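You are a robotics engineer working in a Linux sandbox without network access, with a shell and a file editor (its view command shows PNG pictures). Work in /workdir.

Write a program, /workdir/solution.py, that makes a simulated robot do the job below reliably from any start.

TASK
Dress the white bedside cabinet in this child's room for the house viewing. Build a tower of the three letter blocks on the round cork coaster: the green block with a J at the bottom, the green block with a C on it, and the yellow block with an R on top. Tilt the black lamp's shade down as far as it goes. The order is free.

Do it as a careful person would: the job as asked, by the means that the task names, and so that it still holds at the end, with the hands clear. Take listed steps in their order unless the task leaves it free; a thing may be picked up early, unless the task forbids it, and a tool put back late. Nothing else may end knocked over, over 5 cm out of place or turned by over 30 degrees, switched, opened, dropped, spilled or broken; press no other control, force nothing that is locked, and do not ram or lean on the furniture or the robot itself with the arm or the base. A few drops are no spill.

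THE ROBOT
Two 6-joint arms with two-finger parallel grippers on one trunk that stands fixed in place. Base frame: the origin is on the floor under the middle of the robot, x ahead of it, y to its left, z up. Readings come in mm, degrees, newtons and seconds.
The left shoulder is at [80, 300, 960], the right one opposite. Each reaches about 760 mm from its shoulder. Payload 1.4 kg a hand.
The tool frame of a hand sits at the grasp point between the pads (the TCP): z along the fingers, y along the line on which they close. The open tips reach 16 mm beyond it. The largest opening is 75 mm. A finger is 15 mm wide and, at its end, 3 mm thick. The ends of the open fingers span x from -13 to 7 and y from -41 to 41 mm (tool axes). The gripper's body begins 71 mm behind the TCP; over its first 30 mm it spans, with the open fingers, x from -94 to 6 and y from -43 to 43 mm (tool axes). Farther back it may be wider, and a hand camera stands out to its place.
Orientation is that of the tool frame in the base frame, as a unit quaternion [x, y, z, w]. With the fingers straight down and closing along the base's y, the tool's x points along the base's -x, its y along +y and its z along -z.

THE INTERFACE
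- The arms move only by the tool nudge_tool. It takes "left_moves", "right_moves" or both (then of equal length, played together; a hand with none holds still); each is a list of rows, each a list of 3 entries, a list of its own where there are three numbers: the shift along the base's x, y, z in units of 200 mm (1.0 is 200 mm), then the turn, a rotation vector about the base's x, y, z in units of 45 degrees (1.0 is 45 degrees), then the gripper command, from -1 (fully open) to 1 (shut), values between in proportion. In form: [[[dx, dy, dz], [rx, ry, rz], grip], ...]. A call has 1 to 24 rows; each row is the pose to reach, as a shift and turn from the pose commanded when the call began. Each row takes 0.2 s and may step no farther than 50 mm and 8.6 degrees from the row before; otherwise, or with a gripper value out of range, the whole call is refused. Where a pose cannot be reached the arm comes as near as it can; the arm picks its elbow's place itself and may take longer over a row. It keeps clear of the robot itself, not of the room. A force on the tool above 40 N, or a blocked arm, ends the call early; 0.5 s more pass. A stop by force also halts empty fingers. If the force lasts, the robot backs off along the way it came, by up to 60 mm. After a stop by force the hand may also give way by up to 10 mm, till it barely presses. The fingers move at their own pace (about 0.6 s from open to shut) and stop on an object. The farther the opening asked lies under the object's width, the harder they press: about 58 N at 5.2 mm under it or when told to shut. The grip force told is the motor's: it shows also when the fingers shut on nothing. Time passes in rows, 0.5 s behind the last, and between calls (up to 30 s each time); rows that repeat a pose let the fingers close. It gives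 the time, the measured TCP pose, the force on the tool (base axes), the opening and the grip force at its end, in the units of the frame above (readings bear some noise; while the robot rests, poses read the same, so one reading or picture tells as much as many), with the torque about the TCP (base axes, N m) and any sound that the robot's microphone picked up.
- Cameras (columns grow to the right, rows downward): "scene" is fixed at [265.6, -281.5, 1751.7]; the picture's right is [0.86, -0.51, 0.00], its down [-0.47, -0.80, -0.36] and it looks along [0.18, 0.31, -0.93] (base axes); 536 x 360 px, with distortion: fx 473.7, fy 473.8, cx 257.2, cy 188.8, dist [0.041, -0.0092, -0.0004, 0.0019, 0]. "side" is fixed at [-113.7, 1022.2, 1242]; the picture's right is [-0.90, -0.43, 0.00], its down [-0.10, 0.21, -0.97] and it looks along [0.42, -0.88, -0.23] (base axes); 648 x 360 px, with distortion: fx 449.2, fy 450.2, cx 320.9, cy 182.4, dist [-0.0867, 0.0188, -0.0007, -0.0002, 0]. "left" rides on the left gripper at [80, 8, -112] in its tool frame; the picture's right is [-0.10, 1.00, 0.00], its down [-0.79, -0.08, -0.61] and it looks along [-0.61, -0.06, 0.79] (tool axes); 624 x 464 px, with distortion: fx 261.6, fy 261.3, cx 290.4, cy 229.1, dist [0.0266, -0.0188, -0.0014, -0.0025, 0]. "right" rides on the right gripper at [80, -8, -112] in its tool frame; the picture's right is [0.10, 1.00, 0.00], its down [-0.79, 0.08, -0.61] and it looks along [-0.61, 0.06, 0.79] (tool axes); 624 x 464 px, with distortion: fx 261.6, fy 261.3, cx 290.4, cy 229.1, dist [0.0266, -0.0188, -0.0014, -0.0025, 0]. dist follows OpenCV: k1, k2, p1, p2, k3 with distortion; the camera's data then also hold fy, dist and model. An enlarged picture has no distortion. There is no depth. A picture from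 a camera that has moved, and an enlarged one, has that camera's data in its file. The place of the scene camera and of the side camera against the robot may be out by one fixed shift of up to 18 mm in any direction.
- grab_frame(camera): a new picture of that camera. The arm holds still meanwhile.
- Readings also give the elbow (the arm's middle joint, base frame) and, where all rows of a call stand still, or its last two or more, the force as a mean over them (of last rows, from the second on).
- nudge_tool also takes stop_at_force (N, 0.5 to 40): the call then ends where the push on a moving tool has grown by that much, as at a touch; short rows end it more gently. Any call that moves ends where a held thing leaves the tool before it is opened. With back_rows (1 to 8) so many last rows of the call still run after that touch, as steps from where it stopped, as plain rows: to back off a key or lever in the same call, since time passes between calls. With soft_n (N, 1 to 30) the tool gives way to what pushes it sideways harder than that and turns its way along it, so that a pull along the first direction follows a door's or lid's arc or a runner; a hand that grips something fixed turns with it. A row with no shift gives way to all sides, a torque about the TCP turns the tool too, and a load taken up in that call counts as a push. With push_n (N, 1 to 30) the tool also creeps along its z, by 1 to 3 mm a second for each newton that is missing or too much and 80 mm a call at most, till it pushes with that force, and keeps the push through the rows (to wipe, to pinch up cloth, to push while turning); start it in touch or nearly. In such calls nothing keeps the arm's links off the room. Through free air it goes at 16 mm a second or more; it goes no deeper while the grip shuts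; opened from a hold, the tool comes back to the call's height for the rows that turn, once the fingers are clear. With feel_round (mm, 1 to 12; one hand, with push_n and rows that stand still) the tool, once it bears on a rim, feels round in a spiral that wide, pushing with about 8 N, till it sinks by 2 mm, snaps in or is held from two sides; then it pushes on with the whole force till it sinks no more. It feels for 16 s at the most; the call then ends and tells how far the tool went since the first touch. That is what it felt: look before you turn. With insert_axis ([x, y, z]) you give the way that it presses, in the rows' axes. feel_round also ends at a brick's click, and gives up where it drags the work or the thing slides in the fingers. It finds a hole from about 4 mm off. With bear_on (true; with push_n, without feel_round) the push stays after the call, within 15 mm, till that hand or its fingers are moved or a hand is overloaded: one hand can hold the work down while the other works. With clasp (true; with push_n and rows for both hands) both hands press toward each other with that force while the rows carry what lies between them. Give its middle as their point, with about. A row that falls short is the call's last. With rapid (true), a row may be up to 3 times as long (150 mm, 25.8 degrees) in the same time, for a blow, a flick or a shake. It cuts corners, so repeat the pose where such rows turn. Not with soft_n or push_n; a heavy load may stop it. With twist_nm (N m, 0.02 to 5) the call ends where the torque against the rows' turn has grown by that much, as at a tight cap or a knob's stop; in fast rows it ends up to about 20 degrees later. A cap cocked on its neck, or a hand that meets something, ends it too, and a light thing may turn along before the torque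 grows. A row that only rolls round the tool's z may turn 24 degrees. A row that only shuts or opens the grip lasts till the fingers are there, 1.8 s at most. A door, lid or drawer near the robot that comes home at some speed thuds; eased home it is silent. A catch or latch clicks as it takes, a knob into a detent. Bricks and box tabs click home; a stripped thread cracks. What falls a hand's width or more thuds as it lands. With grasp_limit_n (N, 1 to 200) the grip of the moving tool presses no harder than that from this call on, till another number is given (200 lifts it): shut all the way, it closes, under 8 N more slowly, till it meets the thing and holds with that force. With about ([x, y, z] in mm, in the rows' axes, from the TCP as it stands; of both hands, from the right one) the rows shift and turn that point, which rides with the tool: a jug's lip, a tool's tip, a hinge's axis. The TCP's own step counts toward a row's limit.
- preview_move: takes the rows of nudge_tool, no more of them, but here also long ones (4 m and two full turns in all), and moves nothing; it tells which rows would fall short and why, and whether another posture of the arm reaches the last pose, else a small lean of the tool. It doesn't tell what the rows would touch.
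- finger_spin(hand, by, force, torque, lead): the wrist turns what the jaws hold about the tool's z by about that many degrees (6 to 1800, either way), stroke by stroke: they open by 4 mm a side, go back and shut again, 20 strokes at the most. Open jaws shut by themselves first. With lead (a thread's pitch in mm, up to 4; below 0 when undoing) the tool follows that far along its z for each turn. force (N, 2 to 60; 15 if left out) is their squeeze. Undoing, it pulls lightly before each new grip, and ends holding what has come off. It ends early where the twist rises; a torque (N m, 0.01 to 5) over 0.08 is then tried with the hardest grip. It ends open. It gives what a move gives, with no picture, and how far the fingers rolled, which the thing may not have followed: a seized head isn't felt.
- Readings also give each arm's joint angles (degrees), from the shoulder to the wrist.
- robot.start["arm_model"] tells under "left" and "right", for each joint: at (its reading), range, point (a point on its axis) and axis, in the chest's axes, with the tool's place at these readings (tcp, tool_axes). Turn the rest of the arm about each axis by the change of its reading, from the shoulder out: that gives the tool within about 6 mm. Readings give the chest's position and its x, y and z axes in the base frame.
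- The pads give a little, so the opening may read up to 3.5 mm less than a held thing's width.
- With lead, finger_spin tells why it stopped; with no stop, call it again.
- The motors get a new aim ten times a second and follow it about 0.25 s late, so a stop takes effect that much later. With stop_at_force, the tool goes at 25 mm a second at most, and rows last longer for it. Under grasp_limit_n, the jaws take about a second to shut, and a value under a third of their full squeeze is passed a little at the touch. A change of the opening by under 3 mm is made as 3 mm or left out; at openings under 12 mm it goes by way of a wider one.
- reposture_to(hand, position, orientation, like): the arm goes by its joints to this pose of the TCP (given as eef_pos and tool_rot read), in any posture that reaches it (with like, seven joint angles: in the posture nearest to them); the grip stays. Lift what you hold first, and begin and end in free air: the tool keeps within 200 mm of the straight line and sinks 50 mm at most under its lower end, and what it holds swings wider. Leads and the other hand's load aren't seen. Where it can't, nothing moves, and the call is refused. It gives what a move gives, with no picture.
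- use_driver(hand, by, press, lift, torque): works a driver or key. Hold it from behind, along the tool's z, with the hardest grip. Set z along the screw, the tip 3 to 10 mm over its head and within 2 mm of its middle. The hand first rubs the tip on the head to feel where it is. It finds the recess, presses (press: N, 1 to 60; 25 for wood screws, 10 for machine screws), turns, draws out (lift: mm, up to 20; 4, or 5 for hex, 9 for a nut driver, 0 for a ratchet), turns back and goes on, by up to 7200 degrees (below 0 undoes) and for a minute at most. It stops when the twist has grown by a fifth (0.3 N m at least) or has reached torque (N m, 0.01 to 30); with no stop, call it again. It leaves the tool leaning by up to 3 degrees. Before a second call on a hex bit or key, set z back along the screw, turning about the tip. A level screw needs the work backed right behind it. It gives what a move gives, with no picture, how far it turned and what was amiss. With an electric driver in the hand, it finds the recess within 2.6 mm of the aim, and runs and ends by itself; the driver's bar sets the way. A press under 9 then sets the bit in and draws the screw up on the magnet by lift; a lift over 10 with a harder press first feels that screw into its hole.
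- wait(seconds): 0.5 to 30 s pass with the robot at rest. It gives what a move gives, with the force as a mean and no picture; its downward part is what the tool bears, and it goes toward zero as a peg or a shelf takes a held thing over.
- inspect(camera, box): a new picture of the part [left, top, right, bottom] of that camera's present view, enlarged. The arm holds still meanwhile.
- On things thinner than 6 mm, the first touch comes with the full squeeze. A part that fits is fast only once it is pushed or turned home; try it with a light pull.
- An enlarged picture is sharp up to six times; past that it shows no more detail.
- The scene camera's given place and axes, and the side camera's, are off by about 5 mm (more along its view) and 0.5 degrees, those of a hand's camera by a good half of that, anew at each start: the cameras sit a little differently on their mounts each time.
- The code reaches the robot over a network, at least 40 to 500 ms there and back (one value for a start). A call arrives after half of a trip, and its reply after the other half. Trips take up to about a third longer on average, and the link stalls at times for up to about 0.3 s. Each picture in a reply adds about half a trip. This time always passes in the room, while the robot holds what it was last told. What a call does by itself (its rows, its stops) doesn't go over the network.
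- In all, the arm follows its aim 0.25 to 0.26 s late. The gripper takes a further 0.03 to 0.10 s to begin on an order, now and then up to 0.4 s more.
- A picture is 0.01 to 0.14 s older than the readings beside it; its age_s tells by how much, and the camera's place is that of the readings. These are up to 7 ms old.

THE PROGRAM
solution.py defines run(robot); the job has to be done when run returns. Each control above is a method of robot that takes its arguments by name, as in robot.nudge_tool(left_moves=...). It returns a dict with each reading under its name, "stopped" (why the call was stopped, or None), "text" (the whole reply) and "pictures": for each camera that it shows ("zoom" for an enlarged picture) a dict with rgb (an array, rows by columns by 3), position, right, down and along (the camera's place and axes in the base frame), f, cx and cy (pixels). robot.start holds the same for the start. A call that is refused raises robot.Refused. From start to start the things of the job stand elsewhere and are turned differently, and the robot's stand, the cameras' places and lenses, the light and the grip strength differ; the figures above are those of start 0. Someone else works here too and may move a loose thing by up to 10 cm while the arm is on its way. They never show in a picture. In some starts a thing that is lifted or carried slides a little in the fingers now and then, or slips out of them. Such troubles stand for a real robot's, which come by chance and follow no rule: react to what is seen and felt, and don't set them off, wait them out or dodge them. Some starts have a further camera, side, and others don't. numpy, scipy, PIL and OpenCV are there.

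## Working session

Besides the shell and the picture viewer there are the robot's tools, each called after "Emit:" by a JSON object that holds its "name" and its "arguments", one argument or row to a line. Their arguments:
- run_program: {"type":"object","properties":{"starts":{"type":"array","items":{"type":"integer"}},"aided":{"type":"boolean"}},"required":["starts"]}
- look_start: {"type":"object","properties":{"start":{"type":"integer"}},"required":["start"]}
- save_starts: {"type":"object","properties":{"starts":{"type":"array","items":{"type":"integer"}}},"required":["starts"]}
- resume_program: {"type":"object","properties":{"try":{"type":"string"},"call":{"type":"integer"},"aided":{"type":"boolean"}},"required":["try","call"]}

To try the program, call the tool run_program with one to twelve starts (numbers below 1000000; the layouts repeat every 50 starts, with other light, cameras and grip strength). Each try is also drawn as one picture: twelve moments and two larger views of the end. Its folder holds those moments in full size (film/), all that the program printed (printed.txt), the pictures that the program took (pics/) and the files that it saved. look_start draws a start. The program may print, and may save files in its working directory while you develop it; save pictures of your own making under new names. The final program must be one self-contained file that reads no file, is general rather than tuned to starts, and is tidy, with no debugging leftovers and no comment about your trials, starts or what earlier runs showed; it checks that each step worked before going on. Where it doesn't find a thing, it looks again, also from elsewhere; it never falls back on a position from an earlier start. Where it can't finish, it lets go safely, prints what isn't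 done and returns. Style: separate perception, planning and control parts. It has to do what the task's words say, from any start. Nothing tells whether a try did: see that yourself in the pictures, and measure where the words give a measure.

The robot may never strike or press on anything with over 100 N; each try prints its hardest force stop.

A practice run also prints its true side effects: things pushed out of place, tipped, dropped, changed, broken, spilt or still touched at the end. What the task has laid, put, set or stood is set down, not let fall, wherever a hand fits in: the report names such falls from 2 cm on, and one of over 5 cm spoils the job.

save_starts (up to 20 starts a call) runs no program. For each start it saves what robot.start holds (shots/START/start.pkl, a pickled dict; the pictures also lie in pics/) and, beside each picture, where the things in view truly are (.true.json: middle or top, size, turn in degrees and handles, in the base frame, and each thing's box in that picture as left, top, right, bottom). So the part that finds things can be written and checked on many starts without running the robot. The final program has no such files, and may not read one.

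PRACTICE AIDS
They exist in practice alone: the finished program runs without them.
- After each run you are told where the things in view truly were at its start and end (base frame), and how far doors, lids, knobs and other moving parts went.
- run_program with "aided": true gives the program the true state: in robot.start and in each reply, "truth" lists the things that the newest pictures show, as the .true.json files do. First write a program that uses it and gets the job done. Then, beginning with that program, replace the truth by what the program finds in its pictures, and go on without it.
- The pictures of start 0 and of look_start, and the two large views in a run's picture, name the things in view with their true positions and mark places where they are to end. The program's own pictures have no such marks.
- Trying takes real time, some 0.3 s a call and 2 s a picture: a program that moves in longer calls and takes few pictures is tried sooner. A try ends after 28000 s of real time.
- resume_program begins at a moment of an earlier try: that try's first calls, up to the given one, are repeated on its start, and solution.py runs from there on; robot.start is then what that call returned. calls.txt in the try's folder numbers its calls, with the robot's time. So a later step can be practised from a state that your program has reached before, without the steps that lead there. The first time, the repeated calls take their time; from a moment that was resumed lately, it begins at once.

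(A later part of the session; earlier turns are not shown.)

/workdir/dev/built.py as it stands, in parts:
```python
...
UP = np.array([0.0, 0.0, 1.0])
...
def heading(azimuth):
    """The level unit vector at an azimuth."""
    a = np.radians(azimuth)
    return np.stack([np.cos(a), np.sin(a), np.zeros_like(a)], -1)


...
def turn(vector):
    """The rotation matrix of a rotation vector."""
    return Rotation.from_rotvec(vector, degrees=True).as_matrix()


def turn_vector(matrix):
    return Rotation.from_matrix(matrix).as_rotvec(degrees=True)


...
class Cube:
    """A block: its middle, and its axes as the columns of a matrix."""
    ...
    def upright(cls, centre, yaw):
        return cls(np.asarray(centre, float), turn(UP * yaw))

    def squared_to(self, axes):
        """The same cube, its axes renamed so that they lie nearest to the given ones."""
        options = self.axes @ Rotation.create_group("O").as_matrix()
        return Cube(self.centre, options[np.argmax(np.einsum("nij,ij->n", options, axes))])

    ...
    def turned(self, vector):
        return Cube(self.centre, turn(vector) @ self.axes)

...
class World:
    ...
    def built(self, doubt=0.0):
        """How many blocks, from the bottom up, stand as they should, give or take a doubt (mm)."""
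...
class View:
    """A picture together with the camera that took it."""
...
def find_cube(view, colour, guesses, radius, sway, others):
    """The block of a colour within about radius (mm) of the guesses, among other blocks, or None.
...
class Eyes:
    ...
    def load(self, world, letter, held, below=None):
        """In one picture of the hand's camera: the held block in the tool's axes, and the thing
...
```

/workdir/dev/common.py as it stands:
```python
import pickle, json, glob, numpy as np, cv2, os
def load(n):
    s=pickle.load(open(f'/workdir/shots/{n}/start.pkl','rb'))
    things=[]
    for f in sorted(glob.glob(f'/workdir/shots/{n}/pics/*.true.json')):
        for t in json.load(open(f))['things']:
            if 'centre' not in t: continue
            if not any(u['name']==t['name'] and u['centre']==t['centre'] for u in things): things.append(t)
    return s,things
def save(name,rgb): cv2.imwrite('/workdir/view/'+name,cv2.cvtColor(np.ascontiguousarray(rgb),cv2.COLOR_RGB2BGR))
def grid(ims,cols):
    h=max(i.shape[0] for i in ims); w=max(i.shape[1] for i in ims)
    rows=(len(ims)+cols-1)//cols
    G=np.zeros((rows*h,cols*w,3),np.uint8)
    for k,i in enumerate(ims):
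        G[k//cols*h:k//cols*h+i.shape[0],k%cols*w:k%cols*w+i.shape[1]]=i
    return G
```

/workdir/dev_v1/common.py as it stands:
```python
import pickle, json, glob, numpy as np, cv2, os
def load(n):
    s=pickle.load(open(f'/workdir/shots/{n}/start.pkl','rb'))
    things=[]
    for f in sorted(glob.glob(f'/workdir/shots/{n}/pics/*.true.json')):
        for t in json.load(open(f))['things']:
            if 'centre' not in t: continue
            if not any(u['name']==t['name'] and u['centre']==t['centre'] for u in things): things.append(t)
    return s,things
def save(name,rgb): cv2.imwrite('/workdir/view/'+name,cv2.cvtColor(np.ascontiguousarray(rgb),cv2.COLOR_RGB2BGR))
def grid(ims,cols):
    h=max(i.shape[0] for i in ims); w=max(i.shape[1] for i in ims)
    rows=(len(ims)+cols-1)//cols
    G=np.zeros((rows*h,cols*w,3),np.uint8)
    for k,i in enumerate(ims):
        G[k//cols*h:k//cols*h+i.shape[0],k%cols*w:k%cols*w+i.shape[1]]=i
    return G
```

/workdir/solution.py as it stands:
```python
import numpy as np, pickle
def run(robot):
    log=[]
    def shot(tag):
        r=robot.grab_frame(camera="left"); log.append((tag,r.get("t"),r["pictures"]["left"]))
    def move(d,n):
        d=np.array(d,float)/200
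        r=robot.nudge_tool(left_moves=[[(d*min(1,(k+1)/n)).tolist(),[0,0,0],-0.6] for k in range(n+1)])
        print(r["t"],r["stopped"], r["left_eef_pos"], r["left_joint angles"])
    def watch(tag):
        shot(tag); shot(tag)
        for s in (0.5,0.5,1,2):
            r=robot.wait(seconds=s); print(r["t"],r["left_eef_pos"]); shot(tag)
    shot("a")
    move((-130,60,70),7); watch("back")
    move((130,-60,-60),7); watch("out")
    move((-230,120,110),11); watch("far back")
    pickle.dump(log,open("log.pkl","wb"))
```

```bash
cd /workdir/dev; cat > s12.py <<'E'
from common import *
import sys
exec(open('/workdir/dev/built.py').read().split('# ---------------- dev hooks')[0])
np.set_printoptions(precision=1,suppress=True,linewidth=200)
L=pickle.load(open('/workdir/runs/016_start16/log.pkl','rb'))
M,st=pickle.load(open('/workdir/runs/014_start16/moves.pkl','rb'))
s0,_=load(16)
cam=View(s0['pictures']['left']); tcp=np.array(s0['left_eef_pos']); ax=Rotation.from_quat(s0['left_tool_rot']).as_matrix()
mount=(cam.position-tcp)@ax, ax.T@cam.axes
C=Cube.upright((684,131,737),-24); ims=[]
for tag,t,p in L:
    v=View(p); ax=v.axes@mount[1].T; tcp=v.position-ax@mount[0]
    # expected error
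    R=turn(np.cross(UP,heading(-24.))*-5.8); 
    v.position=tcp+(-6,0,16)+R@(v.position-tcp); v.axes=R@v.axes
    c=find_cube(v,'green',[C.turned(UP*y) for y in (0,-5,5)],45,5.0,[])
    ims.append(v.rgb.astype(np.uint8)[::2,::2])
    if c is None: print(tag,t,None); continue
    c=c.squared_to(C.axes); Q=C.axes@c.axes.T
    true=C.centre+Q@(tcp+(-6,0,16)-c.centre)
    print(tag,t,'read',tcp,'true-read',true-tcp,turn_vector(Q@R),'cube miss',c.centre-C.centre)
save('z.png',grid(ims[1:],6))
E
python s12.py
```

```text
a None read [663.9 141.7 749.2] true-read [-6.8  1.8 16.7] [-2.1 -5.7  1.5] cube miss [ 0.3 -2.6 -0.8]
back None read [533.1 198.9 809.3] true-read [-10.    4.2  17.3] [-2.  -5.9 -0.1] cube miss [ 3.1 -4.7 -2.4]
back None read [533.1 198.9 809.2] true-read [-11.    5.5  16.3] [-2.4 -6.2 -0.2] cube miss [ 3.8 -4.9 -2.9]
back None read [533.  199.  809.2] true-read [-11.8   6.4  14.3] [-2.8 -6.8 -0.4] cube miss [ 3.8 -4.8 -3.2]
back None read [533.  199.  809.2] true-read [-10.6   5.1  16.7] [-2.2 -6.1 -0.3] cube miss [ 3.6 -4.8 -2.8]
back None read [532.9 199.1 809.2] true-read [-10.2   5.6  16.3] [-2.3 -6.2 -0.5] cube miss [ 3.4 -4.6 -2.7]
back None read [532.8 199.2 809.2] true-read [-5.5  6.3 19.8] [-2.5 -4.4 -0.8] cube miss [ 1.9 -3.9 -1.6]
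out None read [669.7 138.7 764.6] true-read [-1.1  0.3 22.3] [-2.  -5.7  1.1] cube miss [-5.4 -0.9 -6.4]
out None read [668.1 139.1 762.7] true-read [-2.5  0.8 20.9] [-2.1 -5.7  1.3] cube miss [-4.1 -1.4 -5. ]
out None read [666.5 139.6 760.8] true-read [-6.1  1.4 16.4] [-1.8 -4.9  1.1] cube miss [ 0.1 -2.3 -0.1]
out None read [666.4 139.5 760.6] true-read [-6.   1.6 16.4] [-1.8 -4.8  0.9] cube miss [ 0.2 -2.3 -0.1]
out None read [666.3 139.6 760.5] true-read [-5.9  1.6 16.3] [-2.3 -4.8  1.1] cube miss [ 0.1 -2.1 -0.1]
out None read [666.2 139.6 760.2] true-read [-6.9  1.5 16.4] [-1.9 -5.4  1.4] cube miss [ 0.6 -2.4 -0.3]
far back None None
far back None None
far back None None
far back None None
far back None None
far back None None
```

View /workdir/view/z.png

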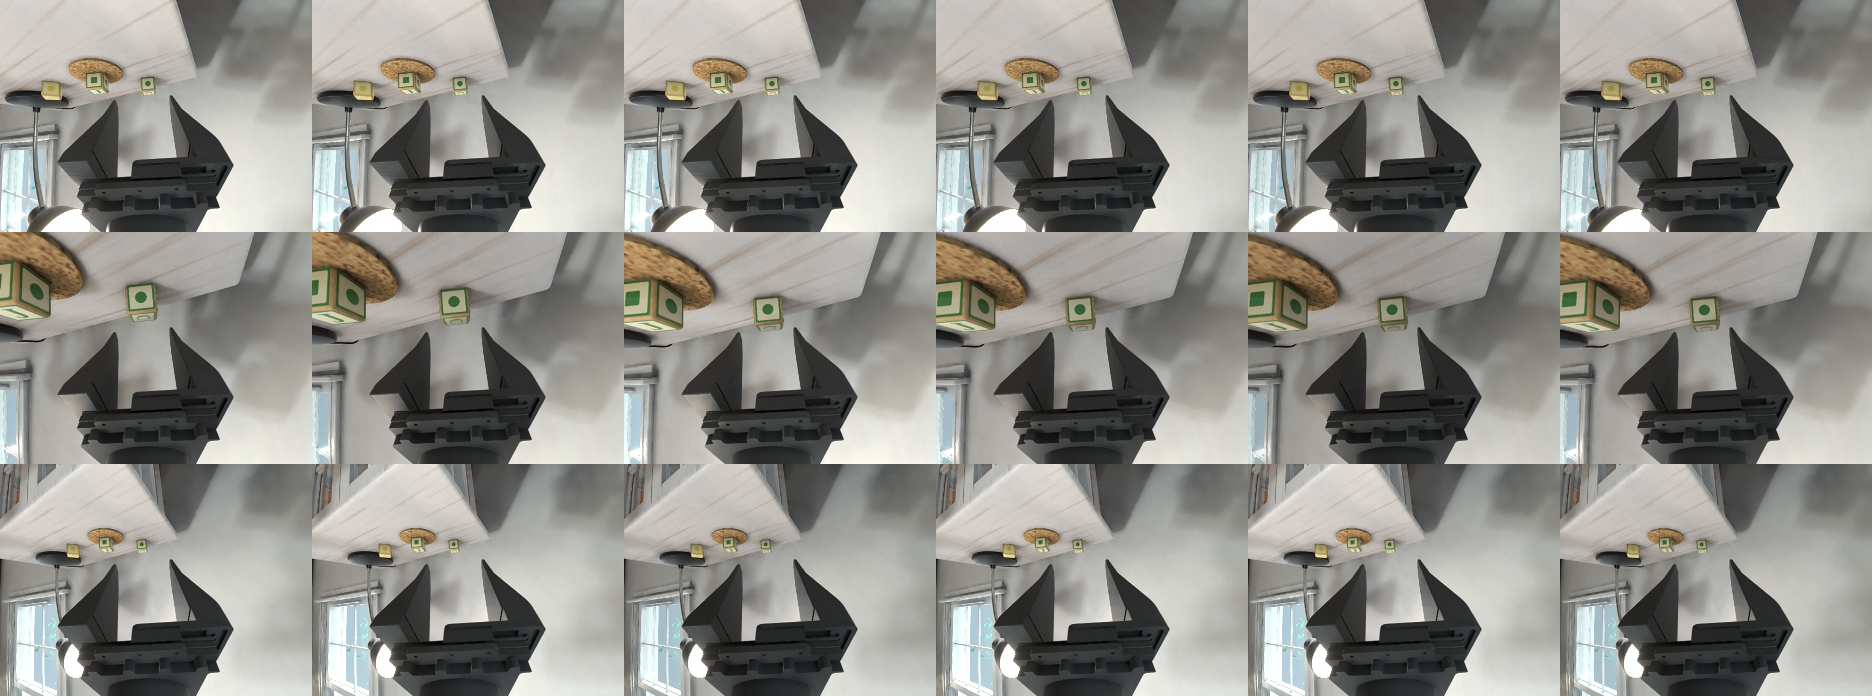

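```bash
cd /workdir/dev; cp solution_dev_keep.py ../solution.py; cat t2.py; cat s8.py; python s8.py 2>&1 | tail -40
```

```text
from common import *
import time,sys
for f in 'p1_head p2a_view p2b_find p3_plan p3b_choose'.split(): exec(open(f'/workdir/dev/{f}.py').read())
np.set_printoptions(precision=0,suppress=True)
def truth_world(T):
    g=lambda nm:[t for t in T if t['name']==nm and 'centre' in t]
    l=g('desk lamp')[0]; c=g('coaster')[0]
    w=World(720.,np.array(c['centre'][:2]+[726.]),Lamp(np.array(l['centre'][:2]+[720.]),l['yaw']+180,5.2),{k:Cube.upright(b['centre'],b['yaw']) for k,b in zip('JCR',g('letter block'))})
    w.note_outline(); return w
LOOK=np.array([360.,300,930,-35,42])
if __name__=='__main__':
  for n in (map(int,sys.argv[1:]) if len(sys.argv)>1 else range(50)):
    s,T=load(n); arm=Arm(s,'left'); w=truth_world(T); out=f'{n:2d} '; t0=time.time(); pose=LOOK
    for step in range(6):
        if w.built()==3: break
        t=next_transfer(arm,w)
        if t is None: out+='STUCK'; break
        c=w.blocks[t.letter]; skew=wrap(t.grasp[3]-c.yaw,90)
        p1=plan_path(arm,w,pose,backed(t.grasp,BACK_OFF),t.opening)
        held=Cube.upright(c.centre,t.grasp[3]).relative_to(t.grasp[:3],tool_axes(t.grasp))
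        place=w.seat(t.letter) if t.place is None else t.place
        w2=w.without(t.letter); e1=ease(arm,w2,t.grasp[None],t.opening)[0]
        aim=choose_release(arm,w2,t.letter,held,place,t.yaw,8.)
        r=release_pose(held,place,*aim); e2=ease(arm,around_place(w2,t.letter,place),r[None],60)[0]
        p2=plan_path(arm,w2,shifted(t.grasp,LIFT*UP),shifted(r,LIFT*UP),34,held)
        w=w.with_block(t.letter,Cube.upright(place,aim[0])); pose=backed(r,BACK_OFF)
        L=lambda p:'X' if p is None else len(p)
        out+=f"{t.letter}{'*' if t.place is not None else ' '} t{t.grasp[4]:2.0f} sk{skew:3.0f} a{t.grasp[3]:4.0f}>{aim[0]:4.0f} l{aim[1]:.0f} e{e1:3.0f}/{e2:3.0f} p{L(p1)}{L(p2)} | "
    aim=pressing_aim(arm,w)
    p=plan_path(arm,w,pose,waiting_pose(w.lamp,aim),0) if aim else None
    print(out,np.array(aim),L(p),round(time.time()-t0,1))
from common import *
import re,sys
exec(open('/workdir/dev/built.py').read())
np.set_printoptions(precision=1,suppress=True,linewidth=200)
s,T=load(0); arm=Arm(s,'left'); R=[]
for n in range(50):
    s,T=load(n); B=[t for t in T if t['name']=='letter block']; best=[]
    for b in B:
        c=np.array(b['centre']); o=[]
        for az in b['yaw']+np.arange(0,360,90):
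            p=np.append(c+8*UP-8.2*heading(az),(wrap(az),55)); o.append((arm.solve(p[:3],tool_axes(p))[1],wrap(az)))
        az=azimuth_of(c-arm.pillar); p=np.append(c+8*UP-8.2*heading(az),(az,55))
        best.append((max(o)[0],arm.solve(p[:3],tool_axes(p))[1]))
    R.append((*min(best),n))
print([(n,round(float(a)),round(float(b))) for a,b,n in sorted(R,key=lambda r:r[1])[:24]])
nums=lambda s:[float(x) for x in re.findall(r'-?\d+\.?\d*',s)]
for d in sorted(glob.glob('/workdir/runs/01[23]_*')):
    n=int(d.split('start')[1]); s,T=load(n); L=open(d+'/out.txt').read().split('\n')
    co=np.array(nums([l for l in L if 'search scene' in l][0].split(' co ')[1])[:3]); tc=np.array([t for t in T if t['name']=='coaster'][0]['centre']); tc[2]=726
    cal=nums([l for l in L if 'cal=' in l][3].split('cal=')[1]); arm.offsets,arm.shift=np.array(cal[:6]),np.array(cal[6:9])
    c=np.array([700,110,737.]); az=-17; p=np.append(c+8*UP-8.2*heading(az),(az,55)); nominal=arm.solve(p[:3],tool_axes(p))[1]
    w=p[:3]+co-tc; rt,ra=arm.read_place(w,tool_axes(p))
    print(n,'cam',co-tc,'pitch',round(sum(cal[1:4]),1),'read-true',rt-p[:3],'spare',round(nominal,1),'->',round(arm.solve(rt,ra)[1],1))
[(16, 16, 21), (36, -19, 23), (13, 15, 34), (12, -8, 43), (46, 55, 55), (19, 51, 60), (34, 21, 63), (38, 17, 68), (14, 55, 69), (30, 68, 69), (25, 70, 76), (33, 32, 77), (28, 83, 83), (21, 78, 91), (27, 66, 92), (45, 83, 99), (15, 63, 103), (23, 77, 106), (40, 63, 106), (10, 108, 112), (31, 110, 113), (4, 82, 121), (39, 102, 123), (43, 73, 124)]
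10 cam [ 6.5 -0.2 21.9] pitch 0.9 read-true [-6.6 -4.   0.2] spare 46.5 -> 53.8
11 cam [0.6 3.4 8.9] pitch -0.9 read-true [-2.9  3.9 -3.7] spare 46.5 -> 47.6
16 cam [-7.1  3.9 18. ] pitch -5.3 read-true [  4.    3.6 -19.7] spare 46.5 -> 26.6
17 cam [ 3.  13.2 22.6] pitch 0.7 read-true [-7.6  2.3  2.3] spare 46.5 -> 56.5
2 cam [-4.6 -6.5  9.5] pitch 1.3 read-true [-3.9  1.7  9.5] spare 46.5 -> 55.0
3 cam [-9.9 -6.8  2.9] pitch 1.4 read-true [-12.8   6.3   5.4] spare 46.5 -> 64.8
39 cam [-2.7 -2.1 18.8] pitch -4.5 read-true [  2.4   3.6 -15.9] spare 46.5 -> 30.9
5 cam [ 7.3  8.4 11.6] pitch 2.1 read-true [  0.7 -11.5   4.6] spare 46.5 -> 48.6
6 cam [ 3.9 -9.9 20.9] pitch 2.5 read-true [-3.6 -2.4 13.8] spare 46.5 -> 57.2
7 cam [-3.9  0.  12.1] pitch 0.0 read-true [-11.1   0.9   4.7] spare 46.5 -> 57.7
8 cam [ 9.7  5.8 20.5] pitch -0.6 read-true [-6.4 -1.9  2.1] spare 46.5 -> 50.4
9 cam [ 4.4  0.5 13.2] pitch 2.8 read-true [-6.5 -4.  13. ] spare 46.5 -> 60.2
```

```bash
cd /workdir/runs; rm -rf 015* 016*; cd 014_start20; awk -F'[][]' '{n=$2+0; if (n>=72 && n<=104 || n>=133 && n<=150) print}' out.txt | grep -v "cube \|letter\|cal=\|calib\|coaster \[" | cut -c1-200
```

```text
[ 72    91s]     move [565.7  23.9 849.6 -54.8  45.6] err [-0.9  0.7 -1.6 -0.1 -0. ] F [ 7.7 -3.8 -2.9]
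[ 73    91s]   tower True ([ 0.8 -0.8  0. ], [ 0.3 -1.2  0. ]) (35.21, 35.41)
[ 74    92s]     open 60.00 60.00
[ 75    95s]     move [396.8 -55.  807.  -25.1  50. ] err [ 3.4 -0.2  6.4 -0.6  0.3] F [ 2.4 -2.1 -0.9]
[ 76    96s]     move [396.8 -55.  807.  -25.1  50. ] err [ 1.5 -1.   5.6  0.3  0.7] F [ 1.  -0.6  1. ]
[ 77    98s]     move [396.8 -55.  807.  -25.1  50. ] err [ 1.3 -0.7  4.2  0.4  0.7] F [-0.1  0.9  1.6]
[ 78    98s]    miss R ([-2.1  0.6  0. ], [-0.1  0.8 -0.5])
[ 79   100s]     move [415.6 -63.8 789.7 -25.1  50. ] err [-4.   1.3 -3.7 -0.4 -0.3] F [-2.5  2.9  0.6]
[ 80   101s]     move [415.6 -63.8 789.7 -25.1  50. ] err [ 0.1 -0.1 -0.5 -0.   0.1] F [-3.1  2.5  1.9]
[ 81   101s]    miss R ([1.9 0.7 0.2], [-0.2 -0.1  0.2])
[ 82   103s]     move [435.  -72.9 771.7 -25.1  50. ] err [ 1.3 -1.5  2.5  0.2  0.1] F [-3.4  3.7  2.4]
[ 83   104s]     move [435.  -72.9 771.7 -25.1  50. ] err [ 0.5 -0.6 -0.4  0.2 -0.3] F [-1.2  0.4  2.2]
[ 84   104s]    miss R ([ 0.1 -0.5  0.4], [-0.3  0.  -0.6])
[ 85   106s]     open 0.00 33.10
[ 86   108s]     move [435.5 -73.2 796.  -25.   49.9] err [ -2.    2.4 -12.6  -0.   -1. ] F [ 2.  -2.9 -2.3]
[ 87   109s]     move [435.5 -73.2 796.  -25.   49.9] err [-0.3  0.8  0.4  0.  -0.1] F [ 3.6 -3.  -2.2]
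[ 88   109s]    held ([ 1.2  1.2 10.5], [-0.8  0.4 -0.8]) open 33.10 rel None F [ 3.6 -3.  -2.2]
[ 88   109s] STACK
[ 89   111s]     move [487.6 -60.2 850.4 -22.6  58.2] err [-4.8  1.9 -8.1 -0.1 -1.6] F [-0.4 -0.1 -3.2]
[ 90   112s]     move [487.6 -60.2 850.4 -22.6  58.2] err [-0.2 -1.1  0.1 -0.1  0. ] F [-0.5 -0.4 -2.2]
[ 91   115s]     move [586.5  -7.  870.3 -55.7  50.2] err [ 6.9 -1.8 18.5  0.7  2.5] F [-6.4  1.8  0.3]
[ 92   116s]     move [586.5  -7.  870.3 -55.7  50.2] err [ 1.4 -0.7  4.5 -0.1  0.5] F [-3.7  0.8  0.8]
[ 93   116s]    held ([ 1.6  1.1 10.2], [ 0.2 -0.   0.1]) open 33.10 rel [ 0.5  2.7 63.7] F [-3.7  0.8  0.8]
[ 93   116s]    miss C ([ 0.7 -3.6  0.3], [-0.2 -0.1  0.2])
[ 94   119s]     move [586.8  -7.4 852.5 -55.7  50.2] err [ 0.7  2.2  0.6 -0.2 -0.2] F [-0.5  1.1  2.1]
[ 95   120s]     move [586.8  -7.4 852.5 -55.7  50.2] err [-0.1 -0.2 -0.8 -0.2 -0.2] F [0.5 1.4 1.2]
[ 96   120s]    held ([ 1.5  1.2 10.2], [-0.4  0.  -0.3]) open 33.10 rel [ 0.4  1.4 41.4] F [0.5 1.4 1.2]
[ 96   120s]    miss C ([-0.5 -1.7 -0.6], [-0.   0.  -0.1])
[ 97   122s]     move [586.6  -7.4 843.9 -55.7  50.3] err [1.5 0.  0.6 0.2 0.3] F [-1.6  0.4  2.4]
[ 98   122s]    held ([ 1.4  1.1 10.3], [ 0.5 -0.2  0.3]) open 33.10 rel [ 1.1 -0.1 33.9] F [-1.6  0.4  2.4]
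[ 98   122s]    miss C ([ 0.1 -0.6 -0.2], [-0.  -0.  -0.3])
[ 98   122s] LET_GO
[ 99   124s]     open 60.00 60.10
[100   127s]     move [563.   28.2 877.9 -55.2  50.5] err [ -4.8  -1.6 -15.7   0.2  -1.5] F [ 4.2 -2.8 -0.7]
[101   128s]     move [563.   28.2 877.9 -55.2  50.5] err [-0.4  0.7 -3.  -0.2 -0.3] F [ 0.8 -1.2 -2.3]
[102   128s]   tower True ([ 0.7 -0.6  0. ], [ 0.3 -1.5  0. ], [0.1 1.5 0. ]) (35.77, 35.65, 35.90)
[102   128s] TILT_SHADE
[103   130s]     open 0.00 0.00
[104   134s]     move [ 537.9    7.7 1076.   -56.1   62.3] err [ 6.1  2.7 -2.2  0.2  0. ] F [-0.5 -0.4 -1.8]
[133   164s]     move [ 565.4   -2.  1026.4  -58.8   84.6] err [ -5.2   0.1 -10.1  -0.6  -1.5] F [ 0.6  0.2 -1.4]
[134   165s]     move [ 565.4   -2.  1026.4  -58.8   84.6] err [-0.4 -0.3  0.3 -0.  -0.3] F [-0.9 -0.3 -1.8]
[135   165s]      lamp Lamp([ 602.6 -201.6  746.7] az 100.0 el -57.5) F [-0.9 -0.3 -1.8] (-30.00)
[135   165s] SURVEY
[137   172s]     move [350. 320. 930. -35.  42.] err [ 0.8  0.4  3.4 -0.1  0.4] F [ 1.  -0.4  1.3]
[142   172s]      lamp Lamp([ 602.9 -201.2  746.7] az 99.9 el -57.5) F [ 1.  -0.4  1.3] (-30.00)
[142   172s]   search scene top 746.69 co [589.7 -10.2 752.7] {R: Cube([592.2 -14.8 837.7] yaw 35.7 lean 0.0), J: Cube([587.5 -16.  803.7] yaw 35.4 lean 0.0)} Lamp([ 602.9 -201.2  746.7] az 99.9 el -5
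[144   172s]    miss J ([3.4 1.1 0.4], [-0.3  0.1 -0.3])
[147   172s]   search left top 746.69 co [589.7 -10.2 752.7] {R: Cube([592.2 -14.8 837.7] yaw 35.7 lean 0.0), J: Cube([587.5 -16.  803.7] yaw 35.4 lean 0.0), C: Cube([590.  -12.6 769.7] yaw 35.2 lean 
[147   172s]   tower True () ()
[148   181s]     open 65.33 65.00
[149   186s]     move [570.6  45.5 877.6 -70.3  57. ] err [-1.7  2.8  1.5  0.8 -0.4] F [-4.5  0.9  0.3]
[150   186s]    miss R ([ 2.2 -4.   0.5], [-0.4  0.3 -0.6])
```

View /workdir/runs/014_start20/film.png

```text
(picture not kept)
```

```bash
cd /workdir/runs/014_start20; awk -F'[][]' '{n=$2+0; if (n>=137 && n<=147 || n>=210 && n<=223 || n>=299) print}' out.txt | grep -v "cal=\|move" | cut -c1-220; cd /workdir/dev; python show.py 014_start20 139 140 141 144 146 147
```

```text
[139   172s]      coaster [590.3  -9.9 751.2] q 0.68
[140   172s]      cube yellow Cube([592.2 -14.8 837.7] yaw 35.7 lean 0.3) q (0.65, 0.31)
[141   172s]      cube green Cube([592.6 -13.4 788.7] yaw 35.4 lean 0.0) q (0.56, 0.21)
[141   172s]      letter None
[142   172s]      lamp Lamp([ 602.9 -201.2  746.7] az 99.9 el -57.5) F [ 1.  -0.4  1.3] (-30.00)
[142   172s]   search scene top 746.69 co [589.7 -10.2 752.7] {R: Cube([592.2 -14.8 837.7] yaw 35.7 lean 0.0), J: Cube([587.5 -16.  803.7] yaw 35.4 lean 0.0)} Lamp([ 602.9 -201.2  746.7] az 99.9 el -57.5)
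[143   172s]      cube yellow Cube([588.1  -2.1 829.7] yaw 35.9 lean 1.2) q (0.92, 0.38, 0.36)
[143   172s]     calib R ([-4.1 12.7 -8. ], [1.  0.7 0.2])
[144   172s]      cube green Cube([590.9 -14.9 804.1] yaw 35.1 lean 0.3) q (1.00, 0.54)
[144   172s]    miss J ([3.4 1.1 0.4], [-0.3  0.1 -0.3])
[146   172s]      cube green None q (0.00, 0.00)
[147   172s]      cube green Cube([589.8 -12.4 770.6] yaw 35.2 lean 0.4) q (1.00, 1.00, 1.00, 0.61, 0.29)
[147   172s]      letter None
[147   172s]   search left top 746.69 co [589.7 -10.2 752.7] {R: Cube([592.2 -14.8 837.7] yaw 35.7 lean 0.0), J: Cube([587.5 -16.  803.7] yaw 35.4 lean 0.0), C: Cube([590.  -12.6 769.7] yaw 35.2 lean 0.0)} Lamp([ 602.9 -
[147   172s]   tower True () ()
[147   172s] TRANSFER Transfer(letter='R', grasp=array([586.2,   2.1, 847.7, -70.3,  57. ]), opening=65.33333333333333, yaw=np.float64(-25.0), place=array([540. ,  72. , 763.7]))
[210   266s]      coaster [589.   -5.3 755.6] q 0.58
[210   266s]      cube green Cube([590.4  -5.7 772.1] yaw 36.3 lean 1.0) q (0.87, 0.43)
[210   266s]      cube green Cube([591.5  -7.4 805.7] yaw 36.5 lean 1.3) q (0.90, 0.44)
[210   266s]      cube yellow Cube([592.   -6.5 838.9] yaw 7.5 lean 0.9) q (1.00, 0.45)
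[210   266s]   tower True ([1.3 0.7 0. ], [ 1.  -0.6  0. ], [0.2 3.6 0. ]) (36.34, 36.50, 7.46)
[210   266s] SURVEY
[214   273s]      coaster [590.2 -10.1 751.6] q 0.64
[215   273s]      cube yellow Cube([590.9 -14.7 839.1] yaw 6.7 lean 0.0) q (0.70, 0.29)
[216   273s]      cube green Cube([593.2 -13.8 799.8] yaw 35.5 lean 0.6) q (0.61, 0.18)
[216   273s]      letter None
[217   273s]      lamp Lamp([ 603.  -201.1  746.7] az 99.9 el -57.5) F [3.7 0.1 1.8] (-30.00)
[217   273s]   search scene top 746.69 co [589.8 -10.4 752.7] {R: Cube([591.4 -14.4 837.7] yaw 6.7 lean 0.0), J: Cube([591.8 -14.5 803.7] yaw 35.5 lean 0.0)} Lamp([ 603.  -201.1  746.7] az 99.9 el -57.5)
[218   273s]      cube yellow None q (0.28, 0.28, 0.00)
[219   273s]      cube green Cube([588.7  -5.6 804.1] yaw 36.2 lean 0.7) q (0.68, 0.68, 0.50)
[219   273s]      letter None
[219   273s]     calib J ([-3.1  8.9  0.4], [0.3 0.6 0.7])
[220   273s]      cube yellow None q (0.27, 0.00)
[220   273s]    miss R None
[221   273s]      coaster [587.6  -8.8 754.7] q 0.87
[221   273s]    miss coaster ([-2.2  1.6  2. ], [0. 0. 0.])
[223   273s]      cube green Cube([591.5 -14.2 803.8] yaw 35.6 lean 0.4) q (0.74, 0.61)
[223   273s]      letter None
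[223   273s]   search left top 746.69 co [589.8 -10.4 752.7] {R: Cube([591.4 -14.4 837.7] yaw 6.7 lean 0.0), J: Cube([591.8 -14.5 803.7] yaw 35.5 lean 0.0), C: Cube([591.5 -14.2 803.7] yaw 35.6 lean 0.0)} Lamp([ 603.  -2
[223   273s]   tower True () ()
[223   273s] TRANSFER Transfer(letter='R', grasp=array([589.8,  -0.5, 846.7, -83.3,  56. ]), opening=60.0, yaw=np.float64(-25.0), place=array([540. ,  72. , 763.7]))
[299   386s]      coaster [588.8  -6.3 754.3] q 0.51
[299   386s]      cube green Cube([590.   -6.5 771.2] yaw 35.4 lean 0.3) q (0.85, 0.41)
[299   386s]      cube green Cube([592.1  -8.8 804.7] yaw 35.9 lean 0.6) q (0.81, 0.37)
[299   386s]      cube yellow Cube([591.9  -8.3 837.9] yaw 11.3 lean 0.2) q (1.00, 0.40)
[299   386s]   tower True ([ 1.2 -0.1  0. ], [ 1.9 -1.   0. ], [-0.7  3.   0. ]) (35.36, 35.91, 11.30)
[299   386s] SURVEY
[303   393s]      coaster [590.2 -10.1 751.6] q 0.66
[304   393s]      cube yellow Cube([591.4 -14.6 838.5] yaw 11.6 lean 0.0) q (0.70, 0.30)
[305   393s]      cube green None q (0.55, 0.28)
[306   393s]      cube green None q (0.53, 0.53, 0.25, 0.24, 0.16)
[306   393s]      cube yellow Cube([593.7 -14.  800.7] yaw 35.9 lean 0.1) q (0.62, 0.54, 0.27, 0.00, 0.00)
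[307   393s]      lamp Lamp([ 602.9 -201.1  746.7] az 99.9 el -57.6) F [1.5 0.7 0.5] (-30.00)
[307   393s]   search scene top 746.69 co [589.8 -10.3 752.7] {R: Cube([591.7 -14.5 837.7] yaw 11.6 lean 0.0)} Lamp([ 602.9 -201.1  746.7] az 99.9 el -57.6)
[308   393s]      cube yellow None q (0.29, 0.29, 0.00, 0.00)
[309   393s]      cube yellow None q (0.54, 0.53, 0.53, 0.38, 0.19)
[310   393s]      cube yellow None q (0.29, 0.29, 0.00, 0.00)
[311   393s]      cube green Cube([587.2  -5.4 801.2] yaw 35.3 lean 0.9) q (0.72, 0.72, 0.47, 0.47)
[311   393s]      letter None
[311   393s]     calib C ([-5.7  6.  -2.5], [ 0.6  0.7 -0.7])
[312   393s]      cube yellow None q (0.28, 0.00)
[312   393s]    miss R None
[313   393s]      cube green Cube([590.1  -8.4 770.4] yaw 34.9 lean 0.6) q (0.94)
[313   393s]    miss J ([-0.9  2.   0.7], [ 0.   0.6 -0.4])
[315   393s]      cube green Cube([593.  -11.5 803.6] yaw 35.7 lean 0.5) q (0.81, 0.50)
[315   393s]      letter None
[316   393s]      cube green Cube([590.4  -8.7 770.2] yaw 35.1 lean 0.6) q (0.93, 0.58)
[316   393s]      letter None
[316   393s]   search left top 746.69 co [589.8 -10.3 752.7] {R: Cube([591.7 -14.5 837.7] yaw 11.6 lean 0.0), C: Cube([593.  -11.5 803.7] yaw 35.7 lean 0.0), J: Cube([590.5  -8.9 769.7] yaw 35.1 lean 0.0)} Lamp([ 602.9 -
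[317   393s]      coaster [589.3  -7.6 753.8] q 0.86
[317   393s]      cube green Cube([590.2  -8.6 770.4] yaw 35.0 lean 0.5) q (0.94, 0.61)
[317   393s]      cube green Cube([593.6 -12.1 803.3] yaw 35.9 lean 0.8) q (0.81, 0.32)
[317   393s]      cube yellow None q (0.28, 0.00)
[317   393s]   tower False ([0.7 1.5 0. ], [ 2.5 -2.6  0. ], [-1.4 -3.   0. ]) (35.11, 35.74, 11.58)
[319   399s]      cube yellow Cube([594.2  -7.6 839.9] yaw 11.2 lean 0.8) q (0.81, 0.35, 0.35)
[319   399s]     calib R ([2.5 6.9 2.2], [-0.8  0.  -0.4])
[320   399s]      cube green Cube([593.3 -17.6 803.1] yaw 35.7 lean 0.6) q (1.00, 0.55)
[320   399s]    miss C ([ 0.3 -6.1 -0.6], [ 0.1  0.6 -0. ])
[321   399s]      coaster [589.4 -13.1 753.5] q 0.86
[321   399s]      cube green Cube([591.1 -15.1 769.6] yaw 35.5 lean 0.4) q (1.00, 0.26)
[321   399s]      cube green Cube([593.3 -17.5 803.1] yaw 35.7 lean 0.5) q (1.00, 0.50)
[321   399s]      cube yellow Cube([591.6 -14.3 837.6] yaw 11.1 lean 0.7) q (0.81, 0.30)
[321   399s]   tower True ([0.5 0.1 0. ], [ 1.5 -1.1  0. ], [-0.8  1.7  0. ]) (35.52, 35.73, 11.10)
[321   399s] END pics 139 cpu 63.73
```

View /workdir/view/z.png

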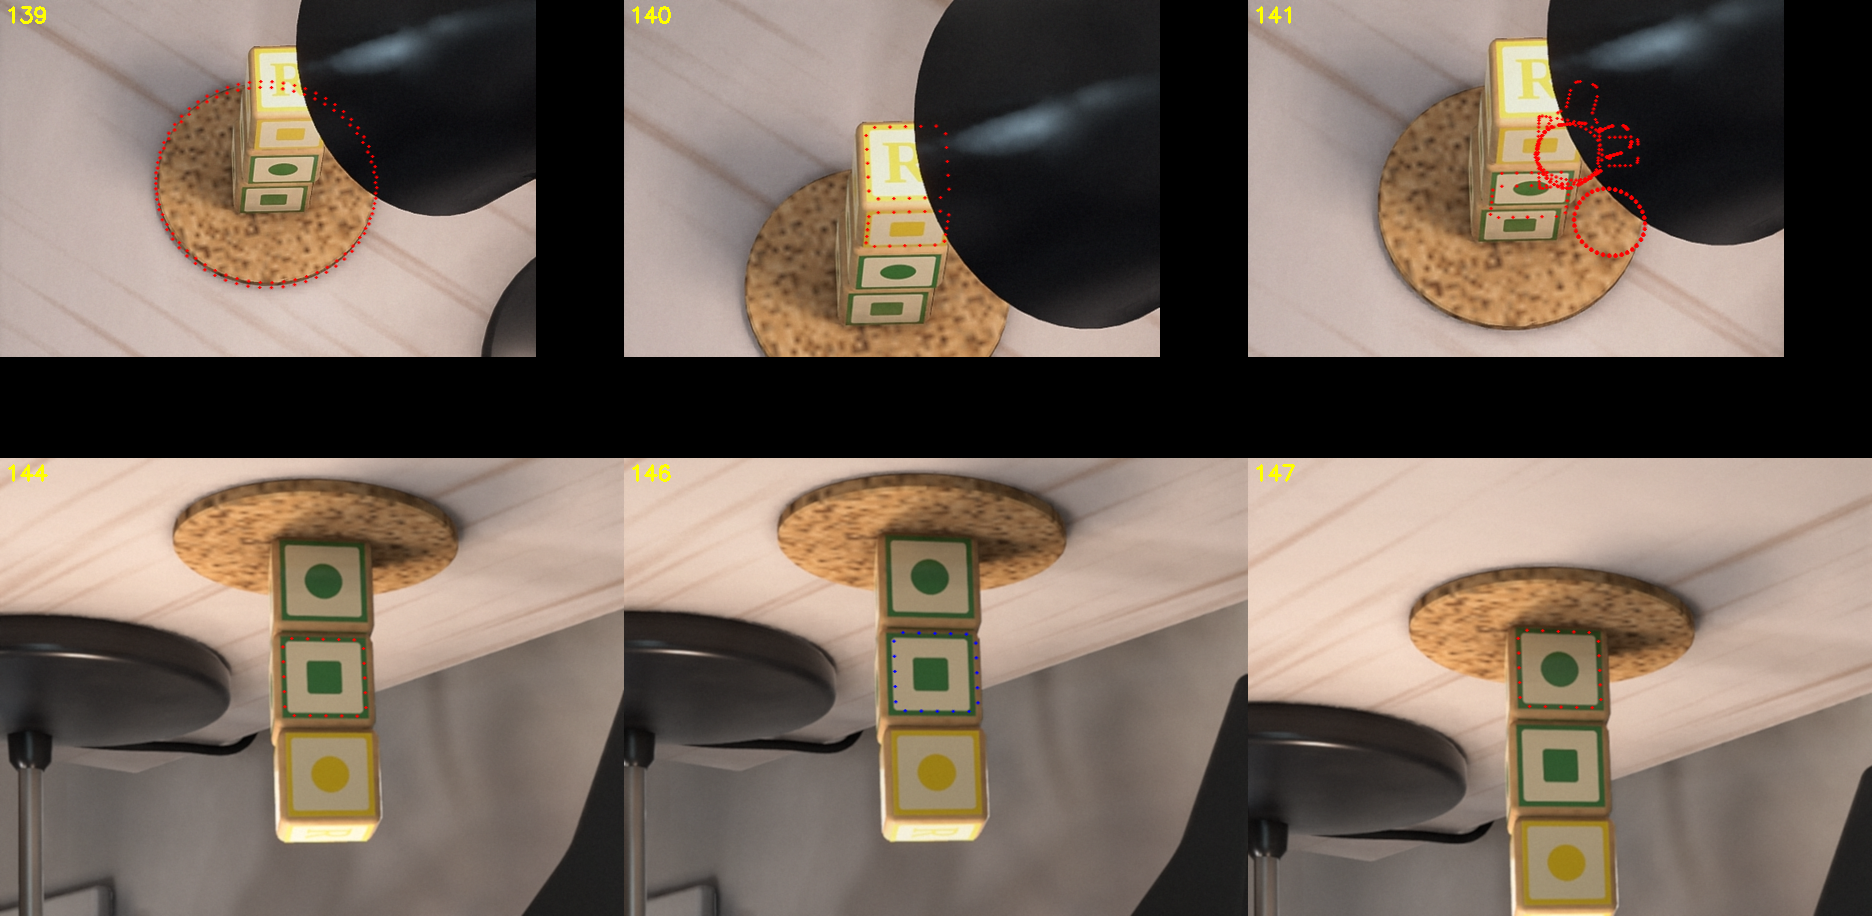

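```bash
cd /workdir/dev; python show.py 014_start20 218 308 310 317 319 306; head -5 t1.py t3.py t4.py t5.py t6.py t7.py t8.py t9.py t10.py t11.py f1.py | cut -c1-170
```

```text
==> t1.py <==
from common import *
from mini import *
def dproj(p,X):
    d=np.asarray(X,float)-p['position']; z=d@p['along']; x=d@p['right']/z; y=d@p['down']/z
    k1,k2,p1,p2,k3=p.get('dist',[0]*5); r2=x*x+y*y; g=1+k1*r2+k2*r2*r2

==> t3.py <==
from common import *
exec(open('p1_head.py').read()+open('p2a_view.py').read())
import time
L=pickle.load(open('../runs/004_start0/log.pkl','rb'))
ims=[]

==> t4.py <==
from common import *
for f in 'p1_head p2a_view p3_plan'.split(): exec(open(f'/workdir/dev/{f}.py').read())
def draw(v,cube,im=None):
    im=v.rgb.astype(np.uint8).copy() if im is None else im
    _,(p,_,o,_)=visible_frames(v,cube,frame_samples(9),None)

==> t5.py <==
from common import *
for f in 'p1_head p2a_view p3_plan'.split(): exec(open(f'/workdir/dev/{f}.py').read())
for n in (0,1,4,27):
    s,T=load(n); B=[t for t in T if t['name']=='letter block']; arm=Arm(s,'left'); obs=[]
    for e in pickle.load(open(f'../runs/007_start{n}/log.pkl','rb')):

==> t6.py <==
from common import *
for f in 'p1_head p2a_view p3_plan'.split(): exec(open(f'/workdir/dev/{f}.py').read())
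ims=[]
for n in (0,1,4,27):
    s,T=load(n); B=[t for t in T if t['name']=='letter block']

==> t7.py <==
from common import *
import time,sys
for f in 'p1_head p2a_view p2b_find'.split(): exec(open(f'/workdir/dev/{f}.py').read())
np.set_printoptions(precision=1,suppress=True)
cam=sys.argv[1]

==> t8.py <==
from common import *
for f in 'p1_head p2a_view p2b_find'.split(): exec(open(f'/workdir/dev/{f}.py').read())
def drawl(v,l,im,col):
    p=lamp_outline(l,v.position)[0](l)
    for u in v.project(p): cv2.circle(im,(int(u[0]*16),int(u[1]*16)),24,col,-1,cv2.LINE_AA,4)

==> t9.py <==
from common import *
for f in 'p1_head p2a_view p2b_find'.split(): exec(open(f'/workdir/dev/{f}.py').read())
np.set_printoptions(precision=1,suppress=True)
data=[]; Z={0:-7.5,1:16.5,4:2.7,27:8.5}
for n in Z:

==> t10.py <==
from common import *
import sys
for f in 'p1_head p2a_view p2b_find'.split(): exec(open(f'/workdir/dev/{f}.py').read())
ims=[];ds=[]
for n in map(int,sys.argv[2:]):

==> t11.py <==
from show import *
import show
np.set_printoptions(precision=1,suppress=True)
F=fits('009')
for b,R in ((0.5,50),(1.5,50),(2.5,50),(1.5,49.6),(2.5,49.6)):

==> f1.py <==
from show import *
def lagdata(run):
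    M,st=pickle.load(open(f'../runs/{run}/moves.pkl','rb')); arm=Arm(st,'left')
    p=np.array(st['left_eef_pos']); R=Rotation.from_quat(st['left_tool_rot']).as_matrix(); q0=arm.solve(p,R)[0]; L=[];D=[];Q=[]
    for kw,r in M:
```

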